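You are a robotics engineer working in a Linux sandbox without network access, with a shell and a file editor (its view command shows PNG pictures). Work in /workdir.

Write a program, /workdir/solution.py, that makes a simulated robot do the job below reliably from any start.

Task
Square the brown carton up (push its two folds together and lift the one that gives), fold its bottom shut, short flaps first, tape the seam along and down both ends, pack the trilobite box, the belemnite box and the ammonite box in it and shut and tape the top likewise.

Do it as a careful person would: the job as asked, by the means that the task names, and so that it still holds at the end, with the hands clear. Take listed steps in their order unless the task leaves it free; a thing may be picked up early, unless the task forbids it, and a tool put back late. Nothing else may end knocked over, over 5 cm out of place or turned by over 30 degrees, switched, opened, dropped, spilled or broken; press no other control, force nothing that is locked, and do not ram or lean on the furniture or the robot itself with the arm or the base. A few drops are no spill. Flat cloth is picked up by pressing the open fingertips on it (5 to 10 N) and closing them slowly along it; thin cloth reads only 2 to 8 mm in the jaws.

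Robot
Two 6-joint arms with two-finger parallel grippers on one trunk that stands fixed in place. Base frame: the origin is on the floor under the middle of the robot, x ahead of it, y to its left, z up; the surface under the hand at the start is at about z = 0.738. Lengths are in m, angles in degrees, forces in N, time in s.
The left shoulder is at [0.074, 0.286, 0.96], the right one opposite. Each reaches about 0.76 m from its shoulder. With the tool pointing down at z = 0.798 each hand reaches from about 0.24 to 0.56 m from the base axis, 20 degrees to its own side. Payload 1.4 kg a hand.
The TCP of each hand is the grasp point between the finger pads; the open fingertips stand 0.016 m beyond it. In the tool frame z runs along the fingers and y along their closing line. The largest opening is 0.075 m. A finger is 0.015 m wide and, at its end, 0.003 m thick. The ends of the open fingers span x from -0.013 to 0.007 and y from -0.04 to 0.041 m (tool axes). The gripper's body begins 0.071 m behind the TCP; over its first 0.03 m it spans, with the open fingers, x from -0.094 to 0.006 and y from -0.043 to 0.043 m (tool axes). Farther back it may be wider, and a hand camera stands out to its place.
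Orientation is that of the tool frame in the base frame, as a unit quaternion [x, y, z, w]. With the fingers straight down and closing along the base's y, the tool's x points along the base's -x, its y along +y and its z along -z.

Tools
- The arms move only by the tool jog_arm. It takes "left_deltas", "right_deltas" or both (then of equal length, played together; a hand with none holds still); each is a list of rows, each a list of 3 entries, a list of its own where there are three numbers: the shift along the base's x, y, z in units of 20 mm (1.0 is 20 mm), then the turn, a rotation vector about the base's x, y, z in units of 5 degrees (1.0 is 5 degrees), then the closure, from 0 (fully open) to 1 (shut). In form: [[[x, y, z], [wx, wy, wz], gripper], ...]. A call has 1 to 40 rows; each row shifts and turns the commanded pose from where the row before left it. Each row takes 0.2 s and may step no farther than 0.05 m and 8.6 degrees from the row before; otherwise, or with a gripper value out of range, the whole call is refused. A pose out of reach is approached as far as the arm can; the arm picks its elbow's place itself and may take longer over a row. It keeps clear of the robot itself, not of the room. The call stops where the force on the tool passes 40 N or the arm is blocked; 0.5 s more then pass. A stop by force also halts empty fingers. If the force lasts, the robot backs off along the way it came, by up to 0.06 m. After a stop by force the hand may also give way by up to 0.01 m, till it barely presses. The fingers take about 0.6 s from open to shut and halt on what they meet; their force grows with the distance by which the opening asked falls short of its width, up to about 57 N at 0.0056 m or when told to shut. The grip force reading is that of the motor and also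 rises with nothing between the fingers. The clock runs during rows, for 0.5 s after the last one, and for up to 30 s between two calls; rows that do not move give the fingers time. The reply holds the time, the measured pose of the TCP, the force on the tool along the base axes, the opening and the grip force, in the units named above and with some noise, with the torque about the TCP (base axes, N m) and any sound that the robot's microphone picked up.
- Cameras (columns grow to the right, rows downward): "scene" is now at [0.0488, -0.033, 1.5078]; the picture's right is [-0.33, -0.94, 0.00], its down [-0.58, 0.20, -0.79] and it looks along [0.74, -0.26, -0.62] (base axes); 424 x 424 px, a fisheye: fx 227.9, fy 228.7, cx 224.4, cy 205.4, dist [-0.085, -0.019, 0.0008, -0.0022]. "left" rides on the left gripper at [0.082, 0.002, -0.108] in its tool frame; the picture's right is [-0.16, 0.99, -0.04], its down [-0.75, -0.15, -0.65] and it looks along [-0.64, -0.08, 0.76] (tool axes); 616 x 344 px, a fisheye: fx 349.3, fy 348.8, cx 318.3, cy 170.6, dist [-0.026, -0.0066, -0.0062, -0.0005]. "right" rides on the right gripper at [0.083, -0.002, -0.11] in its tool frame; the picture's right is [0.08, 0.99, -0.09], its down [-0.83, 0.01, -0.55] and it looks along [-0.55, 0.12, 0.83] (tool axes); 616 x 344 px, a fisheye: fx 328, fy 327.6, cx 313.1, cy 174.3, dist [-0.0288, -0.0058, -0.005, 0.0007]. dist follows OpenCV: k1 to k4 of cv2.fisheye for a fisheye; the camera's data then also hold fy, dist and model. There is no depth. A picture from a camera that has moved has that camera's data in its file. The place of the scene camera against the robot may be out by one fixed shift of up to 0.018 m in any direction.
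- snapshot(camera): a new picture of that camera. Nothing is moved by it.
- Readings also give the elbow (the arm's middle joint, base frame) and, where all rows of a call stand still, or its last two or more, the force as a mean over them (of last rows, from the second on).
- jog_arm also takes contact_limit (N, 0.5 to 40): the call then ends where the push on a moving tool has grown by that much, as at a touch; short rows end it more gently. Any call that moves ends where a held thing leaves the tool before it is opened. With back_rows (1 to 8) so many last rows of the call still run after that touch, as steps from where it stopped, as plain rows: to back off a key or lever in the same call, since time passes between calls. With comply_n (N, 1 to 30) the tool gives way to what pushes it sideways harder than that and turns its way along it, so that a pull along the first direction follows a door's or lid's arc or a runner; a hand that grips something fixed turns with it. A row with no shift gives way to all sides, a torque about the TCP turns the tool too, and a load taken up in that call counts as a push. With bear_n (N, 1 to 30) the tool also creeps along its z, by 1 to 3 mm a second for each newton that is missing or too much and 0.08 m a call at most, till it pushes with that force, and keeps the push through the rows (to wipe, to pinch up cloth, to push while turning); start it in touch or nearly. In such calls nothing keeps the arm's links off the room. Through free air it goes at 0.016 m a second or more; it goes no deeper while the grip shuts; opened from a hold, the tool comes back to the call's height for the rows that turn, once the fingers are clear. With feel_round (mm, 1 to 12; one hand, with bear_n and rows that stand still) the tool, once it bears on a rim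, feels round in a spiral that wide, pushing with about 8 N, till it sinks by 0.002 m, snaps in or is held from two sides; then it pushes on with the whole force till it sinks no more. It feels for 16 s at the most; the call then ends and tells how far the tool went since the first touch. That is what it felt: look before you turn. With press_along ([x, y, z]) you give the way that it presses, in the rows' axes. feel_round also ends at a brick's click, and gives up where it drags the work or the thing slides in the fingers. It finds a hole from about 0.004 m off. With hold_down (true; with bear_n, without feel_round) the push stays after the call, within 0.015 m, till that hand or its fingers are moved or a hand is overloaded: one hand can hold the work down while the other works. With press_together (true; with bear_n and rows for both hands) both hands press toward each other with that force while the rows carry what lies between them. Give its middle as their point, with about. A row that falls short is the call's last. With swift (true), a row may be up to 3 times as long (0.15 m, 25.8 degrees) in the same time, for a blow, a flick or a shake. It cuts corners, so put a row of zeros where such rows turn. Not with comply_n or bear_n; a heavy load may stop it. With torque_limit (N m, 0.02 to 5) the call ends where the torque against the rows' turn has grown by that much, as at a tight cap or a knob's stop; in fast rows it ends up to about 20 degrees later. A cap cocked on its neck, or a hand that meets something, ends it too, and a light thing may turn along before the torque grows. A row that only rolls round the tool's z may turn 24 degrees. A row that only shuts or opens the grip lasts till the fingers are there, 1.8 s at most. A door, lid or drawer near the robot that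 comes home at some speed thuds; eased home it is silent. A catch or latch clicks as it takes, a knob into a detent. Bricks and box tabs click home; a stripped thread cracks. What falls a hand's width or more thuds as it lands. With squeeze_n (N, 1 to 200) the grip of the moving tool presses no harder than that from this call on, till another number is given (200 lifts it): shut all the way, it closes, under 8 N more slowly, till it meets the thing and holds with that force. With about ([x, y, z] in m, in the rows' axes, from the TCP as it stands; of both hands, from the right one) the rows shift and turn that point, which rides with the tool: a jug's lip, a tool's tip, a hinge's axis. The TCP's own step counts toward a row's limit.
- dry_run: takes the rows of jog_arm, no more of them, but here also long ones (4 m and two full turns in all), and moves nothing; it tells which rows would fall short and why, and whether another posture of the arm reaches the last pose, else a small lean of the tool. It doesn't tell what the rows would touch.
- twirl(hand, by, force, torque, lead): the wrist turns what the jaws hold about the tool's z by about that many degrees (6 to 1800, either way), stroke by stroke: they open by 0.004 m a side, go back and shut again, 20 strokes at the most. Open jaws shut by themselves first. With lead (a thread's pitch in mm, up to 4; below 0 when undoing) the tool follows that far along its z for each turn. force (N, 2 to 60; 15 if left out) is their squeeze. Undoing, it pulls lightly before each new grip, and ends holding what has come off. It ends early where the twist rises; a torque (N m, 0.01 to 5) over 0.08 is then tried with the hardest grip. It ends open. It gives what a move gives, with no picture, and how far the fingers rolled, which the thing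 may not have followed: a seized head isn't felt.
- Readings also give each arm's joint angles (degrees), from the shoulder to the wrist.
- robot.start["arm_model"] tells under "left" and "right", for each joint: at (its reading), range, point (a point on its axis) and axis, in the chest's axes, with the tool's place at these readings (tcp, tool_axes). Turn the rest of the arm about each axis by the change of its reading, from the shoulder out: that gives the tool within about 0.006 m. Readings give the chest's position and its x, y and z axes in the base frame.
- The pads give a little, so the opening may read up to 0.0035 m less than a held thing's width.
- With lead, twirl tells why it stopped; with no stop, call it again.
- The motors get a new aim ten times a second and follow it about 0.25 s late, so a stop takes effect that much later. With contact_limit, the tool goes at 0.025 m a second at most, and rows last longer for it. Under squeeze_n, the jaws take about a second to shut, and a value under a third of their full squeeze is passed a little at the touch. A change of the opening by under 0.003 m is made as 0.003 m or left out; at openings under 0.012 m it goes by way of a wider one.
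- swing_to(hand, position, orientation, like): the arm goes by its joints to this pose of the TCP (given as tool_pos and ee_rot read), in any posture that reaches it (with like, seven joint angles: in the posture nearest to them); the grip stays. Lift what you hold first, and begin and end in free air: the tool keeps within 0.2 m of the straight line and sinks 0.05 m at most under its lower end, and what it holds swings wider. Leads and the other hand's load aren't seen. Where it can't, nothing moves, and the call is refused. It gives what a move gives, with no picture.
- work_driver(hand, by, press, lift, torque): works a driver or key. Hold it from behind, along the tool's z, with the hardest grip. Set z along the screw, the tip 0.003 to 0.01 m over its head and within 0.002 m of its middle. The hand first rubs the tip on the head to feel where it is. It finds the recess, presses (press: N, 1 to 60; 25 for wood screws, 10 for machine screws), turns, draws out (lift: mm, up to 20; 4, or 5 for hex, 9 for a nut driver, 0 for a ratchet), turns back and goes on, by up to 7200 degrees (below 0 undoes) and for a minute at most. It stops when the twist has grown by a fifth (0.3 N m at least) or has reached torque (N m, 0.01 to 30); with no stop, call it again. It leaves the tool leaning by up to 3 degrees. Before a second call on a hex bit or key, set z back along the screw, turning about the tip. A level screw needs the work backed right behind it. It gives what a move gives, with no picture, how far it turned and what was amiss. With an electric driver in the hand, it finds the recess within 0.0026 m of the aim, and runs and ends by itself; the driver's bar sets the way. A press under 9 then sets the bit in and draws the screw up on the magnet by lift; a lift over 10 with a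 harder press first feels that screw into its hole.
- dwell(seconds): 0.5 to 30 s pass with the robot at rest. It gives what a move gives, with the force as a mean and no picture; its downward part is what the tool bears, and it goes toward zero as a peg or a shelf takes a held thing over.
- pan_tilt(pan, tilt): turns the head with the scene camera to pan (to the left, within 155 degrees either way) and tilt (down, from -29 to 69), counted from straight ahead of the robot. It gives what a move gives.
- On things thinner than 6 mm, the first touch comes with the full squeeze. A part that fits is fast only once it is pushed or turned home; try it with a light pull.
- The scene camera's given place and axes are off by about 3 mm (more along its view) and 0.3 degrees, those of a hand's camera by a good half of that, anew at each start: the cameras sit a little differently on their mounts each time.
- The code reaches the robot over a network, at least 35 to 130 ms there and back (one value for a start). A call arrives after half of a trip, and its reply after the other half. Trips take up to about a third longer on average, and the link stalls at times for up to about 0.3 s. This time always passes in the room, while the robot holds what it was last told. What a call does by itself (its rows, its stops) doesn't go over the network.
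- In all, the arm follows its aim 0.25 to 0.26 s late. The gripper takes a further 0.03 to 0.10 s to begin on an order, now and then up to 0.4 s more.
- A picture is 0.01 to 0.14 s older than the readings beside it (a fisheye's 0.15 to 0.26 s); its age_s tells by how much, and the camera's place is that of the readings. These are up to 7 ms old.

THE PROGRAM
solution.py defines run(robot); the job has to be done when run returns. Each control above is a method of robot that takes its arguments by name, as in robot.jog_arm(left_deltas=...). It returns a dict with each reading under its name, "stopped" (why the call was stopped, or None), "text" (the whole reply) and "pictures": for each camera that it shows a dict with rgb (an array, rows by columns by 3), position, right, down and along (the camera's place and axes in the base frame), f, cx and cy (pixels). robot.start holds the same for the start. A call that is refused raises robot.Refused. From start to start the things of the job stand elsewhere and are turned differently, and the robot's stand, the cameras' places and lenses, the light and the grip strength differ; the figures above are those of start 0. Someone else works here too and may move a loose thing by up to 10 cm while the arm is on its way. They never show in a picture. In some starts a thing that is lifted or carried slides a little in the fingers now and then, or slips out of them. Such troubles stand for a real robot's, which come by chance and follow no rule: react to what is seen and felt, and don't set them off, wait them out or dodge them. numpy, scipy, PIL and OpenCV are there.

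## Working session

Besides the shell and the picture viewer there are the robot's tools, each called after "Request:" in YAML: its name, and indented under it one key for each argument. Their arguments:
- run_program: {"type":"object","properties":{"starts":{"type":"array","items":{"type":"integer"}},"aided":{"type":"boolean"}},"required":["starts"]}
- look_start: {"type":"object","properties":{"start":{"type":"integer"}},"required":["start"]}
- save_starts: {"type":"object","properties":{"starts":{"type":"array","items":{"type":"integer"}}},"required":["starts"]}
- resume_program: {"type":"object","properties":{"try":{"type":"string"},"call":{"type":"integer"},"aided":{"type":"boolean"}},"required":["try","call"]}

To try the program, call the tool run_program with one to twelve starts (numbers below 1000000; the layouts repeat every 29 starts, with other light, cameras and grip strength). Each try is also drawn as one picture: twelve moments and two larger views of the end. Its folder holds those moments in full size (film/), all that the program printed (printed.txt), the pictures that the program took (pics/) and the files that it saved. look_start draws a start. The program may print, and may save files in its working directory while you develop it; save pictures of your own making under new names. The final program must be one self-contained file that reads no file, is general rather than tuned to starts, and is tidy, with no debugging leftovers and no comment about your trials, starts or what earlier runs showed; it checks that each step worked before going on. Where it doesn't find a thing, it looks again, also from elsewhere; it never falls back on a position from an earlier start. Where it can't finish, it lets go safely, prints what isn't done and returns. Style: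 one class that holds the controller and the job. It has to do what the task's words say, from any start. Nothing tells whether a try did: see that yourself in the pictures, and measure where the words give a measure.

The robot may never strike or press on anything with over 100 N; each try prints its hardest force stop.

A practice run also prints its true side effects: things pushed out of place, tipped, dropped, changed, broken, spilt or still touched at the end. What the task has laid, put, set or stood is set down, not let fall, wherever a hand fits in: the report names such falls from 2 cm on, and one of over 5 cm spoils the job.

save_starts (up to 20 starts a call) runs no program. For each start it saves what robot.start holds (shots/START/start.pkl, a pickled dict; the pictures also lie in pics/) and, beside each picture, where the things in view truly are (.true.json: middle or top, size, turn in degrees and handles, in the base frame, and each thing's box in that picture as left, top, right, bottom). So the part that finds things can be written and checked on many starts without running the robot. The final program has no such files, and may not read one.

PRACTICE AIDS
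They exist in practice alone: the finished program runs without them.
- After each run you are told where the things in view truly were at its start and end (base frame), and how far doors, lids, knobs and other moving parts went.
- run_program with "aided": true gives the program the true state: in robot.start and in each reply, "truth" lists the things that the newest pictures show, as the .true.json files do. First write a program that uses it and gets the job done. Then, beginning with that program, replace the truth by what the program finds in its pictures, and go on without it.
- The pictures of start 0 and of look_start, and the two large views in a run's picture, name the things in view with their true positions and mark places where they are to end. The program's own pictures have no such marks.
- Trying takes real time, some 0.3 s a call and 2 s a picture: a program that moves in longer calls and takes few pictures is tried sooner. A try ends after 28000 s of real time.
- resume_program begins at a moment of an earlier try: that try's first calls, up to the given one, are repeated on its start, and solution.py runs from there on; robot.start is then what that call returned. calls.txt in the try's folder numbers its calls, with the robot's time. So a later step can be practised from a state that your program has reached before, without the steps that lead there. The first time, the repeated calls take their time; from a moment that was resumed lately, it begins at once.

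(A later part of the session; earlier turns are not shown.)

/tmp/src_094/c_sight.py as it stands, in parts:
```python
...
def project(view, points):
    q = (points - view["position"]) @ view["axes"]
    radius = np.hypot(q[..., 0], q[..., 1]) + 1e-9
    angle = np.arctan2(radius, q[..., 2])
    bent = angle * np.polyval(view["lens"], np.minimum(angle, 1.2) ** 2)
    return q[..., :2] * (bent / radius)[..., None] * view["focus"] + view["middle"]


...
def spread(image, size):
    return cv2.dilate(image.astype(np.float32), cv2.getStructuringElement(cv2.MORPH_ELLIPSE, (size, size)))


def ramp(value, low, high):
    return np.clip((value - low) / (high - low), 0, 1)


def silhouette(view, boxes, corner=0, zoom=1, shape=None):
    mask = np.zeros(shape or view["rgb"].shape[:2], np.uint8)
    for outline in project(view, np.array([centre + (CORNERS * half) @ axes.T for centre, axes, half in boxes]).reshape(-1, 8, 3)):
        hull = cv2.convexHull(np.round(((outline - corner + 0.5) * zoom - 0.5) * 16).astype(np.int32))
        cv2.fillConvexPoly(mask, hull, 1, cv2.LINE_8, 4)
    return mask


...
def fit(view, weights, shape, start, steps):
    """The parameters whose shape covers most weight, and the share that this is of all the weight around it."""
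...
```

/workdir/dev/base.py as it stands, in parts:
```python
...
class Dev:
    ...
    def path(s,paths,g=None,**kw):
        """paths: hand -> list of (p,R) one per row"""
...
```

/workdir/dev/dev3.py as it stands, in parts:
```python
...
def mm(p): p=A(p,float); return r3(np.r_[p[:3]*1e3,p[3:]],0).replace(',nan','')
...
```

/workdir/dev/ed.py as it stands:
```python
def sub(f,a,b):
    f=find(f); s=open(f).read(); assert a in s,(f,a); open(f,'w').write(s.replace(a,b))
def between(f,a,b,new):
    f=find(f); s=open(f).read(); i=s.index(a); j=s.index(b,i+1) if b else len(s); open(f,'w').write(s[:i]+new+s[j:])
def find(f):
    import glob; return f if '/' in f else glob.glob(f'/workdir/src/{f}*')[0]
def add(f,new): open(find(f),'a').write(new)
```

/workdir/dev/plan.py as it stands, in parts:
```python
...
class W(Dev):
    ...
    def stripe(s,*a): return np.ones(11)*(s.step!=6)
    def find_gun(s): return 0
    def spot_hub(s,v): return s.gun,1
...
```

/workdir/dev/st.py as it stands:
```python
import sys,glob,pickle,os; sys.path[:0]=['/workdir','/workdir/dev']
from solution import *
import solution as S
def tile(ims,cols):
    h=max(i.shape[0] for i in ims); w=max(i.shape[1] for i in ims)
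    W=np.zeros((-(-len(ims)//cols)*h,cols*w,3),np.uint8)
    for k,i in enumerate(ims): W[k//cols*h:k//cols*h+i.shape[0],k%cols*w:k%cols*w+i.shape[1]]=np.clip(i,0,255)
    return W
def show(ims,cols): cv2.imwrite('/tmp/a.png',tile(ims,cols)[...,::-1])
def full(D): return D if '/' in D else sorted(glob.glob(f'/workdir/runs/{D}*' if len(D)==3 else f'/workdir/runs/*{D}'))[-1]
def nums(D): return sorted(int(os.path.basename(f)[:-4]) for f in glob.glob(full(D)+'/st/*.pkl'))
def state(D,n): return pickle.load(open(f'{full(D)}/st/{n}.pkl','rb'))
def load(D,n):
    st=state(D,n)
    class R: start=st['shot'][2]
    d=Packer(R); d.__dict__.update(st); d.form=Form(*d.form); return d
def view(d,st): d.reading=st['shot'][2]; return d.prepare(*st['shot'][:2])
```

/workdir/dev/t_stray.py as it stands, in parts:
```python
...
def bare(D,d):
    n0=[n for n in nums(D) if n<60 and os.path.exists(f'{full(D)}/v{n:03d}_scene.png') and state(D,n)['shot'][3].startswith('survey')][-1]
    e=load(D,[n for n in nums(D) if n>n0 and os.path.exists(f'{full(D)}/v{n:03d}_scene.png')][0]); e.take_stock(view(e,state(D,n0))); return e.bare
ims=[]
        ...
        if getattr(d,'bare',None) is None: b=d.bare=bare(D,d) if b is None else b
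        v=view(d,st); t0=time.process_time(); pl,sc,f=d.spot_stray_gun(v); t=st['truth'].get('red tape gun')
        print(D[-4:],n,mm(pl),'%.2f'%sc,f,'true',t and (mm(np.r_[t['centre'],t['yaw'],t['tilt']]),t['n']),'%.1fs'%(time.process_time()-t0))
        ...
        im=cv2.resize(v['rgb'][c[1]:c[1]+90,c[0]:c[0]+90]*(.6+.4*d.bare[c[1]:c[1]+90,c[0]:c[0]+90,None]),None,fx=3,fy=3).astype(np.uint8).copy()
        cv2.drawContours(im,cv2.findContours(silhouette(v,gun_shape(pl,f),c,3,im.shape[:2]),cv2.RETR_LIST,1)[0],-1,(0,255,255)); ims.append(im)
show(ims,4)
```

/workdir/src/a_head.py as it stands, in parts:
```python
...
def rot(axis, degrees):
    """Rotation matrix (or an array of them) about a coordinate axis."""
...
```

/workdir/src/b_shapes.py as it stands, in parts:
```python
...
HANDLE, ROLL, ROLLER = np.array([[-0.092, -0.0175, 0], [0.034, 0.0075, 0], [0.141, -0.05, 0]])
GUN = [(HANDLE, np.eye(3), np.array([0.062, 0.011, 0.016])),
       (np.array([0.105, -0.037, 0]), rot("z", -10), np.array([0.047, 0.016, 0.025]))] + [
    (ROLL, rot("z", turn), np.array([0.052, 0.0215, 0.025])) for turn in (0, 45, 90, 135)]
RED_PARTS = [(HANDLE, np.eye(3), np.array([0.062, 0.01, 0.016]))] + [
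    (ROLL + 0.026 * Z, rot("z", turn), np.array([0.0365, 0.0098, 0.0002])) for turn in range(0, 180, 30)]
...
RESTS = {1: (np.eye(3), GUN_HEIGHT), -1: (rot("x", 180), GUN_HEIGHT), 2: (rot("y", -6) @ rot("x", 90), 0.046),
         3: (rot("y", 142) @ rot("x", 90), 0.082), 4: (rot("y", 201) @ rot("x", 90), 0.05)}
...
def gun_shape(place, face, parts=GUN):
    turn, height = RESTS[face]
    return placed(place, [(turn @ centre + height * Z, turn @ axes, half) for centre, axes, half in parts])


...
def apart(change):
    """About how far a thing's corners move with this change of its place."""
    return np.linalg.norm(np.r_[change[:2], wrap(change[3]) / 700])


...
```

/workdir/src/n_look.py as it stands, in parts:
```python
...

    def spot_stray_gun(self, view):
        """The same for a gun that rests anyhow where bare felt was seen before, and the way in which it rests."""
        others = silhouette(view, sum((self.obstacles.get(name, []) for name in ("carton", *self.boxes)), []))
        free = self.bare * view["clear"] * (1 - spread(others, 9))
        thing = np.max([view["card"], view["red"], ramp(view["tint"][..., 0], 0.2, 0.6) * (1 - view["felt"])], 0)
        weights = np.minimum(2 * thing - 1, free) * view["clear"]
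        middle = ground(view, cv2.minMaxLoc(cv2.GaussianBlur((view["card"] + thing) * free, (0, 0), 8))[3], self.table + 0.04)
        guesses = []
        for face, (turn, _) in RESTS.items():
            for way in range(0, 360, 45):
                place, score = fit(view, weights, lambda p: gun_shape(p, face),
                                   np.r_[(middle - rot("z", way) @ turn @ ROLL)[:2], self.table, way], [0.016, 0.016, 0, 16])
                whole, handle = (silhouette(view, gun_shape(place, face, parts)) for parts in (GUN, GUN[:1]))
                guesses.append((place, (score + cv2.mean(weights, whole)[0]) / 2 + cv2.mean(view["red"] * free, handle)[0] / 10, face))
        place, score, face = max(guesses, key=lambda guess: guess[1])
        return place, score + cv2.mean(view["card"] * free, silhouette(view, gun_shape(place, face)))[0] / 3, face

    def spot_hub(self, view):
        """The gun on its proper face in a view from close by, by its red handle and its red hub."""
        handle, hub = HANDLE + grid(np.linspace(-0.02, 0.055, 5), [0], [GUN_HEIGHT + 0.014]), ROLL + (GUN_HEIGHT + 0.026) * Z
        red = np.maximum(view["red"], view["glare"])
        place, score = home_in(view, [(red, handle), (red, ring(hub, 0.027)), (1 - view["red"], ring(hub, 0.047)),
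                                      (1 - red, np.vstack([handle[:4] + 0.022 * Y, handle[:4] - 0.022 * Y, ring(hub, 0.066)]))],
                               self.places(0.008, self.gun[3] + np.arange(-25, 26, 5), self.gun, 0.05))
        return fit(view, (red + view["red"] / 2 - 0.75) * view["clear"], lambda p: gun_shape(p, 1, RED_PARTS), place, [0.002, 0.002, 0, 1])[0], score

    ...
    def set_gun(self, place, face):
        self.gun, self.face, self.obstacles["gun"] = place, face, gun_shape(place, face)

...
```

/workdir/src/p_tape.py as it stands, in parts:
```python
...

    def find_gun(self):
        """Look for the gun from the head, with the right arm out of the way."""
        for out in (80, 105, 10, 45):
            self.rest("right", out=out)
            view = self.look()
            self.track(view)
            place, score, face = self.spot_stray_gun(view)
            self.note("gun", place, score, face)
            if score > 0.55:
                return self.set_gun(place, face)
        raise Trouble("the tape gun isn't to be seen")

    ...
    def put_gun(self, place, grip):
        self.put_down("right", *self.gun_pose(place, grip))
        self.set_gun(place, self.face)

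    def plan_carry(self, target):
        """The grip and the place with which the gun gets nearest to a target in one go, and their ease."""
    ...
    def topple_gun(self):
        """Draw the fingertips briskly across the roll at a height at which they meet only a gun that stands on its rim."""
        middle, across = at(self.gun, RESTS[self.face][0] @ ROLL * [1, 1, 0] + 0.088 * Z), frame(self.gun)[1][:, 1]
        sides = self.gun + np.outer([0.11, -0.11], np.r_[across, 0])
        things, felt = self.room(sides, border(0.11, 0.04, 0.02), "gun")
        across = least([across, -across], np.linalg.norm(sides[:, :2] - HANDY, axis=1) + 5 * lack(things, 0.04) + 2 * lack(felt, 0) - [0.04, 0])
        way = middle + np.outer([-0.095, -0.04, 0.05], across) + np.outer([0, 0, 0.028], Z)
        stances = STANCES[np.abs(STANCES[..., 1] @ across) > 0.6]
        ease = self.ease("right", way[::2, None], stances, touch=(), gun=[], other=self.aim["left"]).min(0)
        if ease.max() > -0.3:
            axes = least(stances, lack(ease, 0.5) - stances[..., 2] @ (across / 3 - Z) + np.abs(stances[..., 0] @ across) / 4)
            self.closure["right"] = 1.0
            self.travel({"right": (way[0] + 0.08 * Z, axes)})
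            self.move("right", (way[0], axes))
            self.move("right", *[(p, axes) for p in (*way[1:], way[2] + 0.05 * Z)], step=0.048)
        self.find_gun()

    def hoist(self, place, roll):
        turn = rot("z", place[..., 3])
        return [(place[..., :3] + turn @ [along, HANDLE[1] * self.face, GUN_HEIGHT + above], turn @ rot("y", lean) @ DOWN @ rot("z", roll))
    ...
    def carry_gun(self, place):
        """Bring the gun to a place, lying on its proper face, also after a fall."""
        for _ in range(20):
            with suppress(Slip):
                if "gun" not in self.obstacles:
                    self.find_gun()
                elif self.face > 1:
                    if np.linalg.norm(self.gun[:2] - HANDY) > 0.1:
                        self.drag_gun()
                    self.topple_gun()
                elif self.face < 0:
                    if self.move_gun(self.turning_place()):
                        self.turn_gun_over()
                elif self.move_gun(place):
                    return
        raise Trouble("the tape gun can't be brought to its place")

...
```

Request:
resume_program:
  try: "094_start2041"
  call: 158
  aided: true

```text
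start 2041: the program ran to its end; ended at 547 s after 105 calls; force stops 0; side effects: loan back bottom is still touched; loan front bottom is still touched; picture: runs/099_start2041/film.png
truly, at the start (base frame, m): brown carton middle [0.416, -0.108, 0.735], turned -110.0 degrees; trilobite box middle [0.287, 0.093, 0.76], turned -77.0 degrees; brown carton inside top [0.379, -0.094, 0.806], turned -110.0 degrees; belemnite box middle [0.367, 0.122, 0.76], turned -37.0 degrees; ammonite box middle [0.451, 0.127, 0.76], turned -83.0 degrees; loan board middle [0.373, 0.118, 0.739], turned 104.0 degrees; brown carton back bottom flap middle [0.291, -0.211, 0.743], turned to 0.0 degrees (shut 90.0, open 0.0); brown carton front bottom flap middle [0.34, -0.08, 0.735], turned to 0.0 degrees (shut 90.0, open 0.0); brown carton left bottom flap middle [0.354, -0.053, 0.741], turned to 0.0 degrees (shut 90.0, open 0.0); brown carton back wall middle [0.368, -0.239, 0.743], turned to 178.0 degrees (shut 90.0, open 0.0); brown carton left wall middle [0.426, -0.08, 0.741], turned to 2.0 degrees (shut 90.0, open 0.0); brown carton back top flap middle [0.444, -0.267, 0.743], turned to 0.0 degrees (shut 90.0, open 0.0); brown carton front top flap middle [0.492, -0.136, 0.735], turned to 0.0 degrees (shut 90.0, open 0.0); brown carton left top flap middle [0.499, -0.106, 0.741], turned to 0.0 degrees (shut 90.0, open 0.0)
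truly, at the end (base frame, m): brown carton middle [0.385, -0.212, 0.849], turned -78.0 degrees; trilobite box middle [0.287, 0.093, 0.76], turned -77.0 degrees; brown carton inside top [0.455, -0.196, 0.889], turned -78.0 degrees; belemnite box middle [0.367, 0.122, 0.76], turned -37.0 degrees; ammonite box middle [0.451, 0.127, 0.76], turned -83.0 degrees; brown carton left bottom flap middle [0.44, -0.135, 0.891], turned to 90.0 degrees (shut 90.0, open 0.0); brown carton left wall middle [0.434, -0.1, 0.849], turned to 87.5 degrees (shut 90.0, open 0.0); brown carton front bottom flap middle [0.42, -0.204, 0.895], turned to 90.3 degrees (shut 90.0, open 0.0); brown carton back bottom flap middle [0.492, -0.194, 0.895], turned to 90.3 degrees (shut 90.0, open 0.0); brown carton back wall middle [0.527, -0.187, 0.849], turned to 92.5 degrees (shut 90.0, open 0.0); brown carton left top flap middle [0.434, -0.1, 0.772], turned to 0.0 degrees (shut 90.0, open 0.0); brown carton back top flap middle [0.526, -0.187, 0.768], turned to 1.2 degrees (shut 90.0, open 0.0); brown carton front top flap middle [0.385, -0.212, 0.768], turned to 0.1 degrees (shut 90.0, open 0.0); loan board middle [0.373, 0.118, 0.739], turned 104.0 degrees; carton leaflet middle [0.766, -0.169, 0.866], turned -82.0 degrees; red tape gun middle [0.413, -0.645, 0.76], turned 170.0 degrees
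truly, parts that move: brown carton back bottom flap turns from 90 (shut) to 0 (open) degrees: 0 at the start, 0 to 90.3 on the way, 90.3 at the end; brown carton front bottom flap turns from 90 (shut) to 0 (open) degrees: 0 at the start, 0 to 90.4 on the way, 90.3 at the end; brown carton left bottom flap turns from 90 (shut) to 0 (open) degrees: 0 at the start, 0 to 90 on the way, 90 at the end; brown carton back wall turns from 90 (shut) to 0 (open) degrees: 178 at the start, 92.5 to 178 on the way, 92.5 at the end; brown carton left wall turns from 90 (shut) to 0 (open) degrees: 2 at the start, 2 to 87.5 on the way, 87.5 at the end; brown carton back top flap turns from 90 (shut) to 0 (open) degrees: 0 at the start, 0 to 1.4 on the way, 1.2 at the end; brown carton front top flap turns from 90 (shut) to 0 (open) degrees: 0 at the start, 0 to 0.2 on the way, 0.1 at the end; brown carton left top flap turns from 90 (shut) to 0 (open) degrees: 0 at the start, 0 to 0 on the way, 0 at the end
```

```bash
cd /workdir && dev/gl 099 | grep -v 'plan_carry\|pick_up' | head -90
```

```text
 note gun [.639,-.556,-32.5] .883 4
! plan_drag ([-34,0,70,-40,0,0] [449,-446,-32] 1) 
163 t319 jaws<drag r [610,-535,832] e[0,2,0] w54 gun=[638,-552,782,147,90]
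164 t323 drag<carry r [426,-431,837] e[6,-3,6] w54 gun=[454,-449,783,148,90]
165 t324 jaws<drag r [425,-431,837] e[6,-4,5] w75 gun=[455,-450,782,148,90]
 note gun [.457,-.45,-32] .837 4
171 t339 topple<carry r [403,-480,899] e[2,-5,0] w0 gun=[394,-573,760,180,176]
 note gun [.385,-.554,-20] 1.002 4
175 t349 topple<carry r [319,-631,818] e[-1,1,-2] w0 gun=[395,-578,760,179,174]
176 t351 topple<carry r [375,-494,898] e[6,1,-1] w0 gun=[396,-576,760,179,176]
 note gun [.387,-.558,-20.5] .977 4
180 t361 topple<carry r [320,-632,820] e[-2,2,-1] w0 gun=[397,-580,760,179,176]
181 t363 topple<carry r [378,-496,898] e[6,2,-1] w0 gun=[397,-581,760,178,175]
 note gun [.389,-.561,-21] .994 4
185 t372 topple<carry r [322,-636,819] e[-1,2,-2] w0 gun=[398,-585,760,178,176]
 note gun [.39,-.566,-22] 1.002 4
190 t384 topple<carry r [321,-637,820] e[-2,3,-1] w0 gun=[399,-589,760,177,176]
191 t386 topple<carry r [383,-503,898] e[6,3,0] w0 gun=[400,-590,760,177,175]
 note gun [.39,-.569,-22] .971 4
195 t396 topple<carry r [322,-644,818] e[0,1,-3] w0 gun=[400,-594,760,177,174]
196 t398 topple<carry r [382,-507,898] e[5,3,-1] w0 gun=[401,-593,760,177,176]
 note gun [.393,-.575,-23] .982 4
201 t410 topple<carry r [387,-514,898] e[6,2,-1] w0 gun=[402,-597,760,176,176]
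 note gun [.393,-.578,-23] 1.005 4
205 t420 topple<carry r [324,-650,819] e[0,1,-2] w0 gun=[403,-602,760,176,174]
206 t422 topple<carry r [385,-517,899] e[5,2,0] w0 gun=[403,-601,760,176,176]
 note gun [.393,-.581,-23.5] .986 4
210 t431 topple<carry r [321,-653,817] e[-2,1,-4] w0 gun=[404,-604,760,175,176]
211 t433 topple<carry r [387,-518,898] e[6,4,-1] w0 gun=[404,-607,760,175,174]
 note gun [.395,-.585,-24] .957 4
216 t444 topple<carry r [389,-520,898] e[6,5,0] w0 gun=[405,-610,760,174,175]
 note gun [.396,-.589,-24.5] .977 4
221 t455 topple<carry r [391,-527,898] e[6,2,-1] w0 gun=[406,-613,760,174,176]
 note gun [.396,-.594,335] .982 4
225 t465 topple<carry r [324,-663,820] e[-1,2,-1] w0 gun=[406,-617,760,174,175]
226 t467 topple<carry r [393,-531,897] e[7,3,-1] w0 gun=[407,-617,760,173,176]
 note gun [.394,-.596,334.5] 1.001 4
230 t476 topple<carry r [322,-664,819] e[-1,3,-2] w0 gun=[407,-622,760,173,174]
231 t478 topple<carry r [391,-532,898] e[7,4,-1] w0 gun=[408,-621,760,173,176]
 note gun [.401,-.601,333] .988 4
235 t487 topple<carry r [327,-668,817] e[0,1,-3] w0 gun=[409,-624,760,172,176]
236 t489 topple<carry r [401,-537,898] e[8,3,-1] w0 gun=[408,-626,760,172,174]
 note gun [.399,-.603,-26] .951 4
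241 t500 topple<carry r [398,-542,898] e[7,1,-1] w0 gun=[409,-630,760,172,175]
 note gun [.401,-.606,-26.5] .968 4
245 t509 topple<carry r [326,-672,818] e[-2,4,-2] w0 gun=[410,-633,760,171,175]
246 t511 topple<carry r [399,-545,899] e[6,1,0] w0 gun=[410,-633,760,171,176]
 note gun [.399,-.611,333] .985 4
250 t520 topple<carry r [324,-678,819] e[-1,2,-2] w0 gun=[410,-637,760,171,174]
251 t522 topple<carry r [397,-551,898] e[6,0,0] w0 gun=[411,-636,760,171,176]
 note gun [.403,-.615,331.5] 1.014 4
255 t531 topple<carry r [327,-679,818] e[-1,3,-2] w0 gun=[411,-640,760,170,176]
256 t533 topple<carry r [403,-554,897] e[7,1,-1] w0 gun=[411,-641,760,170,175]
 note gun [.402,-.618,-28] .959 4
261 t544 topple<carry r [403,-557,898] e[7,1,-1] w0 gun=[412,-646,760,170,174]
 note gun [.403,-.622,-28] .955 4
TROUBLE the tape gun can't be brought to its place
```

```bash
cd /workdir/dev && python3 - <<'E'
from ed import *
sub('/workdir/dev/t_stray.py',"ims.append(im)","ims.append(im)\n        if os.environ.get('M'): ims.append(cv2.resize(np.dstack([v['card'],v['felt'],v['red']])[c[1]:c[1]+90,c[0]:c[0]+90]*255,None,fx=3,fy=3))")
E
M=1 python3 t_stray.py 099/2041:173 093/2035:179 | cut -c1-80
```

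```text
2041 173 [385,-554,733,-20] 1.00 4 true ('[394,-573,760,180,176]', 171) 2.3s
2035 179 [135,-403,743,16] 0.33 3 true ('[287,-649,808,19,1]', 169) 2.4s
```

View /tmp/a.png

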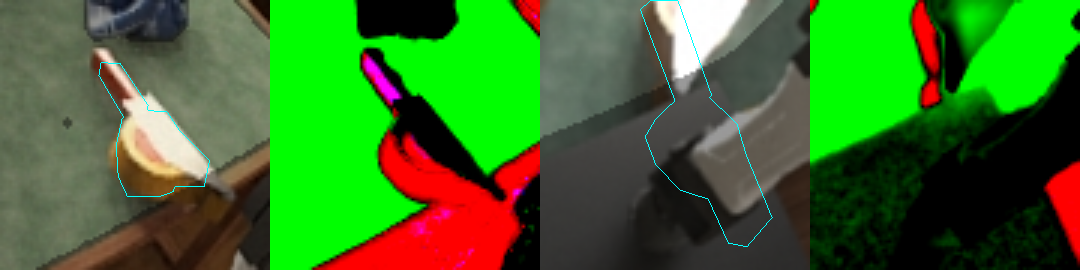

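```bash
cd /workdir && cat > /tmp/e.py <<'E'
import sys; sys.path.insert(0,'/workdir/dev')
from ed import *
sub('n_','view["red"], ramp(view["tint"][..., 0], 0.2, 0.6)','view["red"], view["glare"], ramp(view["tint"][..., 0], 0.2, 0.6)')
sub('b_','RED_PARTS =','''PLATE = [(np.array([0.02, -0.004, -0.027]), np.eye(3), np.array([0.064, 0.03, 0.001])),
         (np.array([0.103, -0.018, -0.027]), rot("z", -42), np.array([0.05, 0.014, 0.001]))]
RED_PARTS =''')
sub('n_','fit(view, weights, lambda p: gun_shape(p, face),','fit(view, weights, lambda p: gun_shape(p, face, GUN + PLATE),')
sub('n_','def spot_stray_gun(self, view):','def spot_stray_gun(self, view, faces):')
sub('n_','that rests anyhow where bare felt was seen before, and the way in which it rests.','that rests in one of these ways where bare felt was seen before; and in which.')
sub('n_','for face, (turn, _) in RESTS.items():','for face in faces:')
sub('n_','rot("z", way) @ turn @ ROLL','rot("z", way) @ RESTS[face][0] @ ROLL')
sub('p_','def find_gun(self):','def find_gun(self, faces=(1, -1)):')
sub('p_','self.spot_stray_gun(view)','self.spot_stray_gun(view, faces)')
sub('p_','''not in self.obstacles:
                    self.find_gun()''','''not in self.obstacles:
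                    self.find_gun(RESTS)''')
sub('p_','''        self.set_gun(place, self.face)
        self.find_gun()
        return True''','''        self.set_gun(place, self.face)
        self.find_gun({1, -1, self.face})
        return True''')
sub('p_','''step=0.048)
        self.find_gun()''','''step=0.048)
        before = self.gun
        self.find_gun(RESTS)
        if self.face > 1 and apart(self.gun - before) < 0.02:
            self.find_gun()''')
sub('/workdir/dev/t_stray.py',"pl,sc,f=d.spot_stray_gun(v);","pl,sc,f=d.spot_stray_gun(v,RESTS);")
sub('/workdir/dev/plan.py',"def find_gun(s):","def find_gun(s,*a):")
E
python3 /tmp/e.py; dev/re; cd dev; python3 t_stray.py 099/2041:173,168 098/2041:173,178 094/2041:160,164 094/2040:230 096/2040:393,397 093/2035:179 | cut -c1-80; cat > t_stray2.py <<'E'
# spot_stray_gun on ordinary scene views against the believed gun place
import sys; args=sys.argv[1:]; exec(open('/workdir/dev/t_stray.py').read().split('ims=[]')[0])
for D in sorted(sum((glob.glob('/workdir/runs/'+g) for g in args),[])):
    ns=[n for n in nums(D) if os.path.exists(f'{D}/v{n:03d}_scene.png')]; b=bare(D,None); out=[]
    for n in ns[3::9]:
        d=load(D,n)
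        if 'gun' not in d.obstacles: continue
        d.bare=b; v=view(d,state(D,n))
        if cv2.mean(v['clear'].astype(np.float32),silhouette(v,gun_shape(d.gun,d.face)))[0]<.9: continue
        pl,sc,f=d.spot_stray_gun(v,RESTS); out.append(f'{n}:{sc:.2f}/{apart(pl-d.gun)*1e3:.0f}'+('' if f==d.face else f'F{f}!'))
        if len(out)>1: break
    print(D[-4:],*out,end='; ')
E
python3 t_stray2.py '09[134]*'
```

```text
2041 173 [382,-554,733,-20] 0.98 4 true ('[394,-573,760,180,176]', 171) 2.4s
2041 168 [456,-451,733,328] 0.83 4 true ('[455,-450,782,148,90]', 166) 2.4s
2041 173 [493,-400,733,334] 0.88 4 true ('[483,-403,787,154,66]', 171) 2.5s
2041 178 [395,-345,733,144] 0.54 3 true ('[477,-349,762,-167,0]', 176) 2.4s
2041 160 [640,-557,733,327] 0.88 4 true ('[499,-371,885,77,91]', 150) 2.5s
2041 164 [598,249,733,238] 0.44 3 true ('[499,-371,885,77,91]', 150) 2.6s
2040 230 [551,-720,740,122] 0.89 -1 true ('[489,-429,1035,59,90]', 220) 2.4s
2040 393 [506,-581,740,110] 0.99 3 true ('[484,-390,979,33,90]', 388) 2.4s
2040 397 [433,-600,740,128] 0.93 3 true ('[466,-653,790,125,90]', 395) 2.4s
2035 179 [268,-537,743,106] 0.80 -1 true ('[287,-649,808,19,1]', 169) 2.4s
2030; 2035; 2036; 2042; 2045; 2046; 2048; 2049; 2030; 2031; 2035; 2049; 2050; 2051 91:0.88/5; 2033; 2034; 2038; 2040; 2041; 2043; 2052; 2059; 
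```

```bash
cd /workdir/dev && python3 - <<'E'
from st import *
ims=[]
for D,n,true,f in (('099',173,[.394,-.574,0,180],-1),('096',393,[.525,-.641,0,282],4),('096',397,[.466,-.653,0,305],4)):
    d=load(D,n); v=view(d,state(D,n)); true=np.array(true); true[2]=d.table
    print(D,n,*[(lambda r:f'{k}:{mm(r[0][[0,1]])}{r[0][3]:.0f} {r[1]:.2f}')(d.spot_stray_gun(v,[k])) for k in RESTS])
    others = silhouette(v, sum((d.obstacles.get(name, []) for name in ("carton", *d.boxes)), []))
    free = d.bare * v["clear"] * (1 - spread(others, 9))
    thing = np.max([v["card"], v["red"], v["glare"], ramp(v["tint"][..., 0], 0.2, 0.6)*(1-v['felt'])], 0); w=np.minimum(2*thing-1,free)*v['clear']
    c=project(v,true[:3]+.04*Z).astype(int)-45
    im=cv2.resize(np.dstack([w*127+127]*3)[c[1]:c[1]+90,c[0]:c[0]+90],None,fx=3,fy=3).astype(np.uint8).copy()
    for pl,col in ((true,(255,0,0)),(d.spot_stray_gun(v,[f])[0],(0,255,255))): cv2.drawContours(im,cv2.findContours(silhouette(v,gun_shape(pl,f,GUN+PLATE),c,3,im.shape[:2]),cv2.RETR_LIST,1)[0],-1,col)
    ims.append(im)
show(ims,3)
E
```

```text
099 173 1:[333,-586]18 0.79 -1:[394,-573]180 0.94 2:[399,-571]166 0.74 3:[334,-532]154 0.89 4:[382,-554]-20 0.98
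096 393 1:[521,-610]307 0.61 -1:[549,-663]106 0.64 2:[530,-644]105 0.47 3:[506,-581]110 0.99 4:[521,-638]282 0.97
096 397 1:[501,-723]132 0.25 -1:[466,-729]86 0.28 2:[496,-688]126 0.43 3:[433,-600]128 0.93 4:[466,-650]-54 0.89
```

View /tmp/a.png

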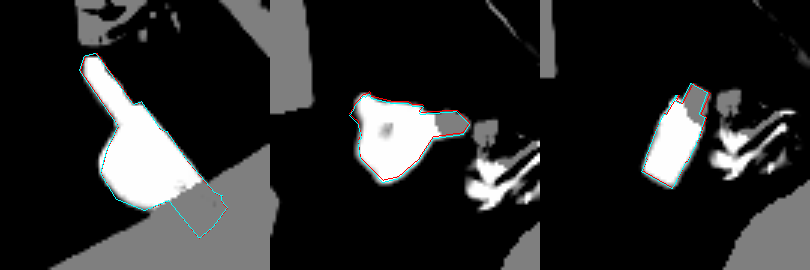

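```bash
cd /workdir && cat > /tmp/e.py <<'E'
import sys; sys.path.insert(0,'/workdir/dev')
from ed import *
between('n_','                whole, handle = (silhouette','    def spot_hub','''                guesses.append((place, score + cv2.mean(view["red"] * free, silhouette(view, gun_shape(place, face, GUN[:1])))[0] / 10, face))
        place, score, face = max(guesses, key=lambda guess: guess[1])
        return place, score / 2 + cv2.mean(weights / 2 + view["card"] * free / 3, silhouette(view, gun_shape(place, face)))[0], face

''')
sub('/workdir/dev/t_stray2.py',"""    for n in ns[3::9]:
        d=load(D,n)
""","""    for n in [m for m in ns[:4] if state(D,m)['shot'][3].startswith('survey')][-1:]:
        d=load(D,[m for m in nums(D) if m>n and 'survey' not in state(D,m)['shot'][3]][0])
""")
sub('/workdir/dev/t_stray2.py',"<.9: continue","<.7: continue")
E
python3 /tmp/e.py; dev/re; cd dev; python3 t_stray.py 099/2041:173,168 098/2041:173,178 094/2041:160,164 094/2040:230 096/2040:393,397 093/2035:179 | cut -c1-70;python3 t_stray2.py '09[134]*'
```

```text
2041 173 [395,-573,733,180] 0.93 -1 true ('[394,-573,760,180,176]', 17
2041 168 [456,-451,733,-32] 0.83 4 true ('[455,-450,782,148,90]', 166)
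2041 173 [489,-398,733,334] 0.88 4 true ('[483,-403,787,154,66]', 171)
2041 178 [482,-357,733,189] 0.50 1 true ('[477,-349,762,-167,0]', 176)
2041 160 [638,-556,733,327] 0.88 4 true ('[499,-371,885,77,91]', 150) 
2041 164 [632,208,733,307] 0.42 4 true ('[499,-371,885,77,91]', 150) 2
2040 230 [551,-720,740,122] 0.89 -1 true ('[489,-429,1035,59,90]', 220
2040 393 [521,-639,740,282] 0.96 4 true ('[484,-390,979,33,90]', 388) 
2040 397 [466,-651,740,306] 0.88 4 true ('[466,-653,790,125,90]', 395)
2035 179 [268,-537,743,106] 0.79 -1 true ('[287,-649,808,19,1]', 169) 
2030 3:0.98/4; 2035 3:0.71/4; 2036 3:0.83/10; 2042 3:1.00/6; 2045 3:1.13/4; 2046 3:1.17/2; 2048 3:1.05/7; 2049 3:0.94/4; 2030 3:0.97/5; 2031 3:1.20/2; 2035 3:0.70/9; 2049 3:0.94/3; 2050 3:1.10/3; 2051 3:0.99/3; 2033 3:0.99/7; 2034 3:0.84/3; 2038 3:0.91/3; 2040 3:1.16/2; 2041 3:0.94/4; 2043 32:1.08/3; 2052 3:1.17/28; 2059 3:1.13/3; 
```

Request:
resume_program:
  try: "094_start2041"
  call: 158
  aided: true

```text
start 2041: the program ran to its end; ended at 1033 s after 359 calls; force stops 0; side effects: loan back bottom is still touched; loan front bottom is still touched; picture: runs/100_start2041/film.png
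truly, at the start (base frame, m): brown carton middle [0.416, -0.108, 0.735], turned -110.0 degrees; trilobite box middle [0.287, 0.093, 0.76], turned -77.0 degrees; brown carton inside top [0.379, -0.094, 0.806], turned -110.0 degrees; belemnite box middle [0.367, 0.122, 0.76], turned -37.0 degrees; ammonite box middle [0.451, 0.127, 0.76], turned -83.0 degrees; loan board middle [0.373, 0.118, 0.739], turned 104.0 degrees; brown carton back bottom flap middle [0.291, -0.211, 0.743], turned to 0.0 degrees (shut 90.0, open 0.0); brown carton front bottom flap middle [0.34, -0.08, 0.735], turned to 0.0 degrees (shut 90.0, open 0.0); brown carton left bottom flap middle [0.354, -0.053, 0.741], turned to 0.0 degrees (shut 90.0, open 0.0); brown carton back wall middle [0.368, -0.239, 0.743], turned to 178.0 degrees (shut 90.0, open 0.0); brown carton left wall middle [0.426, -0.08, 0.741], turned to 2.0 degrees (shut 90.0, open 0.0); brown carton back top flap middle [0.444, -0.267, 0.743], turned to 0.0 degrees (shut 90.0, open 0.0); brown carton front top flap middle [0.492, -0.136, 0.735], turned to 0.0 degrees (shut 90.0, open 0.0); brown carton left top flap middle [0.499, -0.106, 0.741], turned to 0.0 degrees (shut 90.0, open 0.0)
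truly, at the end (base frame, m): brown carton middle [0.384, -0.197, 0.849], turned -76.0 degrees; trilobite box middle [0.287, 0.093, 0.76], turned -77.0 degrees; brown carton inside top [0.453, -0.18, 0.889], turned -76.0 degrees; belemnite box middle [0.367, 0.122, 0.76], turned -37.0 degrees; ammonite box middle [0.451, 0.127, 0.76], turned -83.0 degrees; brown carton left bottom flap middle [0.437, -0.119, 0.891], turned to 90.0 degrees (shut 90.0, open 0.0); brown carton front bottom flap middle [0.419, -0.189, 0.895], turned to 90.3 degrees (shut 90.0, open 0.0); brown carton back bottom flap middle [0.49, -0.177, 0.895], turned to 90.3 degrees (shut 90.0, open 0.0); brown carton left wall middle [0.429, -0.084, 0.849], turned to 87.5 degrees (shut 90.0, open 0.0); brown carton back wall middle [0.525, -0.168, 0.849], turned to 92.5 degrees (shut 90.0, open 0.0); brown carton right bottom flap middle [0.472, -0.246, 0.891], turned to 90.0 degrees (shut 90.0, open 0.0); brown carton left top flap middle [0.429, -0.084, 0.772], turned to 0.1 degrees (shut 90.0, open 0.0); brown carton right wall middle [0.479, -0.281, 0.849], turned to 87.5 degrees (shut 90.0, open 0.0); brown carton back top flap middle [0.524, -0.168, 0.768], turned to 0.9 degrees (shut 90.0, open 0.0); brown carton front top flap middle [0.384, -0.197, 0.768], turned to 0.4 degrees (shut 90.0, open 0.0); loan board middle [0.373, 0.118, 0.739], turned 104.0 degrees
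truly, parts that move: brown carton back bottom flap turns from 90 (shut) to 0 (open) degrees: 0 at the start, 0 to 90.3 on the way, 90.3 at the end; brown carton front bottom flap turns from 90 (shut) to 0 (open) degrees: 0 at the start, 0 to 90.4 on the way, 90.3 at the end; brown carton left bottom flap turns from 90 (shut) to 0 (open) degrees: 0 at the start, 0 to 90 on the way, 90 at the end; brown carton back wall turns from 90 (shut) to 0 (open) degrees: 178 at the start, 92.5 to 178 on the way, 92.5 at the end; brown carton left wall turns from 90 (shut) to 0 (open) degrees: 2 at the start, 2 to 87.5 on the way, 87.5 at the end; brown carton back top flap turns from 90 (shut) to 0 (open) degrees: 0 at the start, 0 to 1.4 on the way, 0.9 at the end; brown carton front top flap turns from 90 (shut) to 0 (open) degrees: 0 at the start, 0 to 0.4 on the way, 0.4 at the end; brown carton left top flap turns from 90 (shut) to 0 (open) degrees: 0 at the start, 0 to 0.1 on the way, 0.1 at the end
```

```bash
cd /workdir && dev/gl 100 | grep -v 'plan_carry\|pick_up\|jaws<drag' | head -70
```

```text
 note gun [.638,-.556,-33] .880 4
! plan_drag ([-34,0,70,-40,0,0] [448,-446,-33] 1) 
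164 t323 drag<carry r [425,-431,837] e[6,-4,6] w54 gun=[453,-450,783,147,90]
 note gun [.455,-.452,-32.5] .841 4
171 t338 topple<carry r [401,-480,898] e[2,-5,-1] w0 gun=[399,-559,760,178,176]
 note gun [.396,-.559,179.5] .912 -1
 note gun [.398,-.559,179.5] .902 -1
 note gun [.474,-.57,26] .956 -1
 note gun [.463,-.551,26] .880 1
== recovered 218
 # 231 scene gun=[487,-372,976,18,92]
== drop 1 231
 note gun [.53,-.636,285.5] .800 4
! plan_drag ([-34,0,70,-30,0,0] [371,-544,286] .97) 
238 t474 drag<carry r [519,-600,831] e[-1,3,0] w74 clo=[618,-754,0,0]
240 t479 drag<carry r [367,-516,836] e[5,-5,4] w54 gun=[377,-547,785,104,91]
 note gun [.383,-.553,285] 1.164 4
247 t492 topple<carry r [427,-508,900] e[5,0,2] w0 gun=[493,-536,762,69,0]
 note gun [.497,-.536,70] .898 1
 # 252 right clo=[618,-753,0,0]
== recovered 280
284 t551 travel<take r [449,-647,814] e[-4,-3,0] w66 clo=[618,-753,0,0]
 # 293 scene gun=[468,-277,1063,-47,93]
== drop 2 293
 note gun [.684,-.552,76] .625 -1
! plan_drag ([125,-42,20,-8,-24,15] [464,-552,76] .591) 
302 t595 drag<move r [460,-421,786] e[6,-1,4] w31 gun=[448,-548,761,65,174]
304 t598 drag<move r [466,-419,855] e[6,-1,7] w75 gun=[446,-549,760,65,174]
 note gun [.449,-.549,63] .859 -1
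 note gun [.449,-.549,62] .877 -1
 note gun [.476,-.571,26] .954 -1
 note gun [.464,-.551,27] .850 1
== recovered 350
 # 353 right clo=[610,-740,0,0]
 # 361 scene gun=[487,-435,1058,103,75]
== drop 3 361
 note gun [.514,-.555,255] 1.076 4
! plan_drag ([-34,0,70,0,10,180] [367,-555,255] .745) 
 STOP row 4 (right hand): the held thing left the tool; the commanded pose is now the measured one 
373 t736 drag<carry l [448,-141,890] e[0,4,-9] F[-1,2,-18] w45 gun=[477,-553,786,81,104]
375 t738 drag<carry r [483,-523,901] e[5,-1,2] w75 gun=[492,-556,782,75,90]
 note gun [.496,-.559,257] 1.082 4
380 t754 topple<carry r [459,-518,900] e[4,-4,2] w0 gun=[465,-541,783,102,90]
 note gun [.466,-.544,285.5] 1.108 4
385 t769 topple<carry r [410,-528,899] e[2,-4,0] w0 gun=[327,-593,760,140,175]
 note gun [.332,-.588,139] .743 -1
 note gun [.332,-.59,139.5] .743 -1
 note gun [.474,-.567,26] .946 -1
 note gun [.458,-.548,27] .859 1
== recovered 431
 # 434 right clo=[610,-740,0,0]
440 t875 take r [455,-642,775] e[0,3,-9] w22 NEAR {'r:clutter': -12} gun=[491,-610,795,21,1] clo=[610,-741,0,0]
 # 443 scene gun=[495,-407,1030,36,92]
== drop 0 443
 note gun [.535,-.628,184] .837 -1
! plan_drag ([125,-42,20,8,0,15] [408,-555,184] .596) 
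452 t908 drag<move r [287,-606,781] e[1,-1,-1] w32 gun=[412,-572,766,178,175]
 note gun [.421,-.576,178] .931 -1
 note gun [.421,-.576,178] .933 -1
 note gun [.478,-.571,26] .929 -1
 note gun [.461,-.554,27] .847 1
== recovered 501
 STOP row 5 (right hand): the held thing left the tool; the commanded pose is now the measured one thud
TROUBLE the gun slips out of the fingers
```

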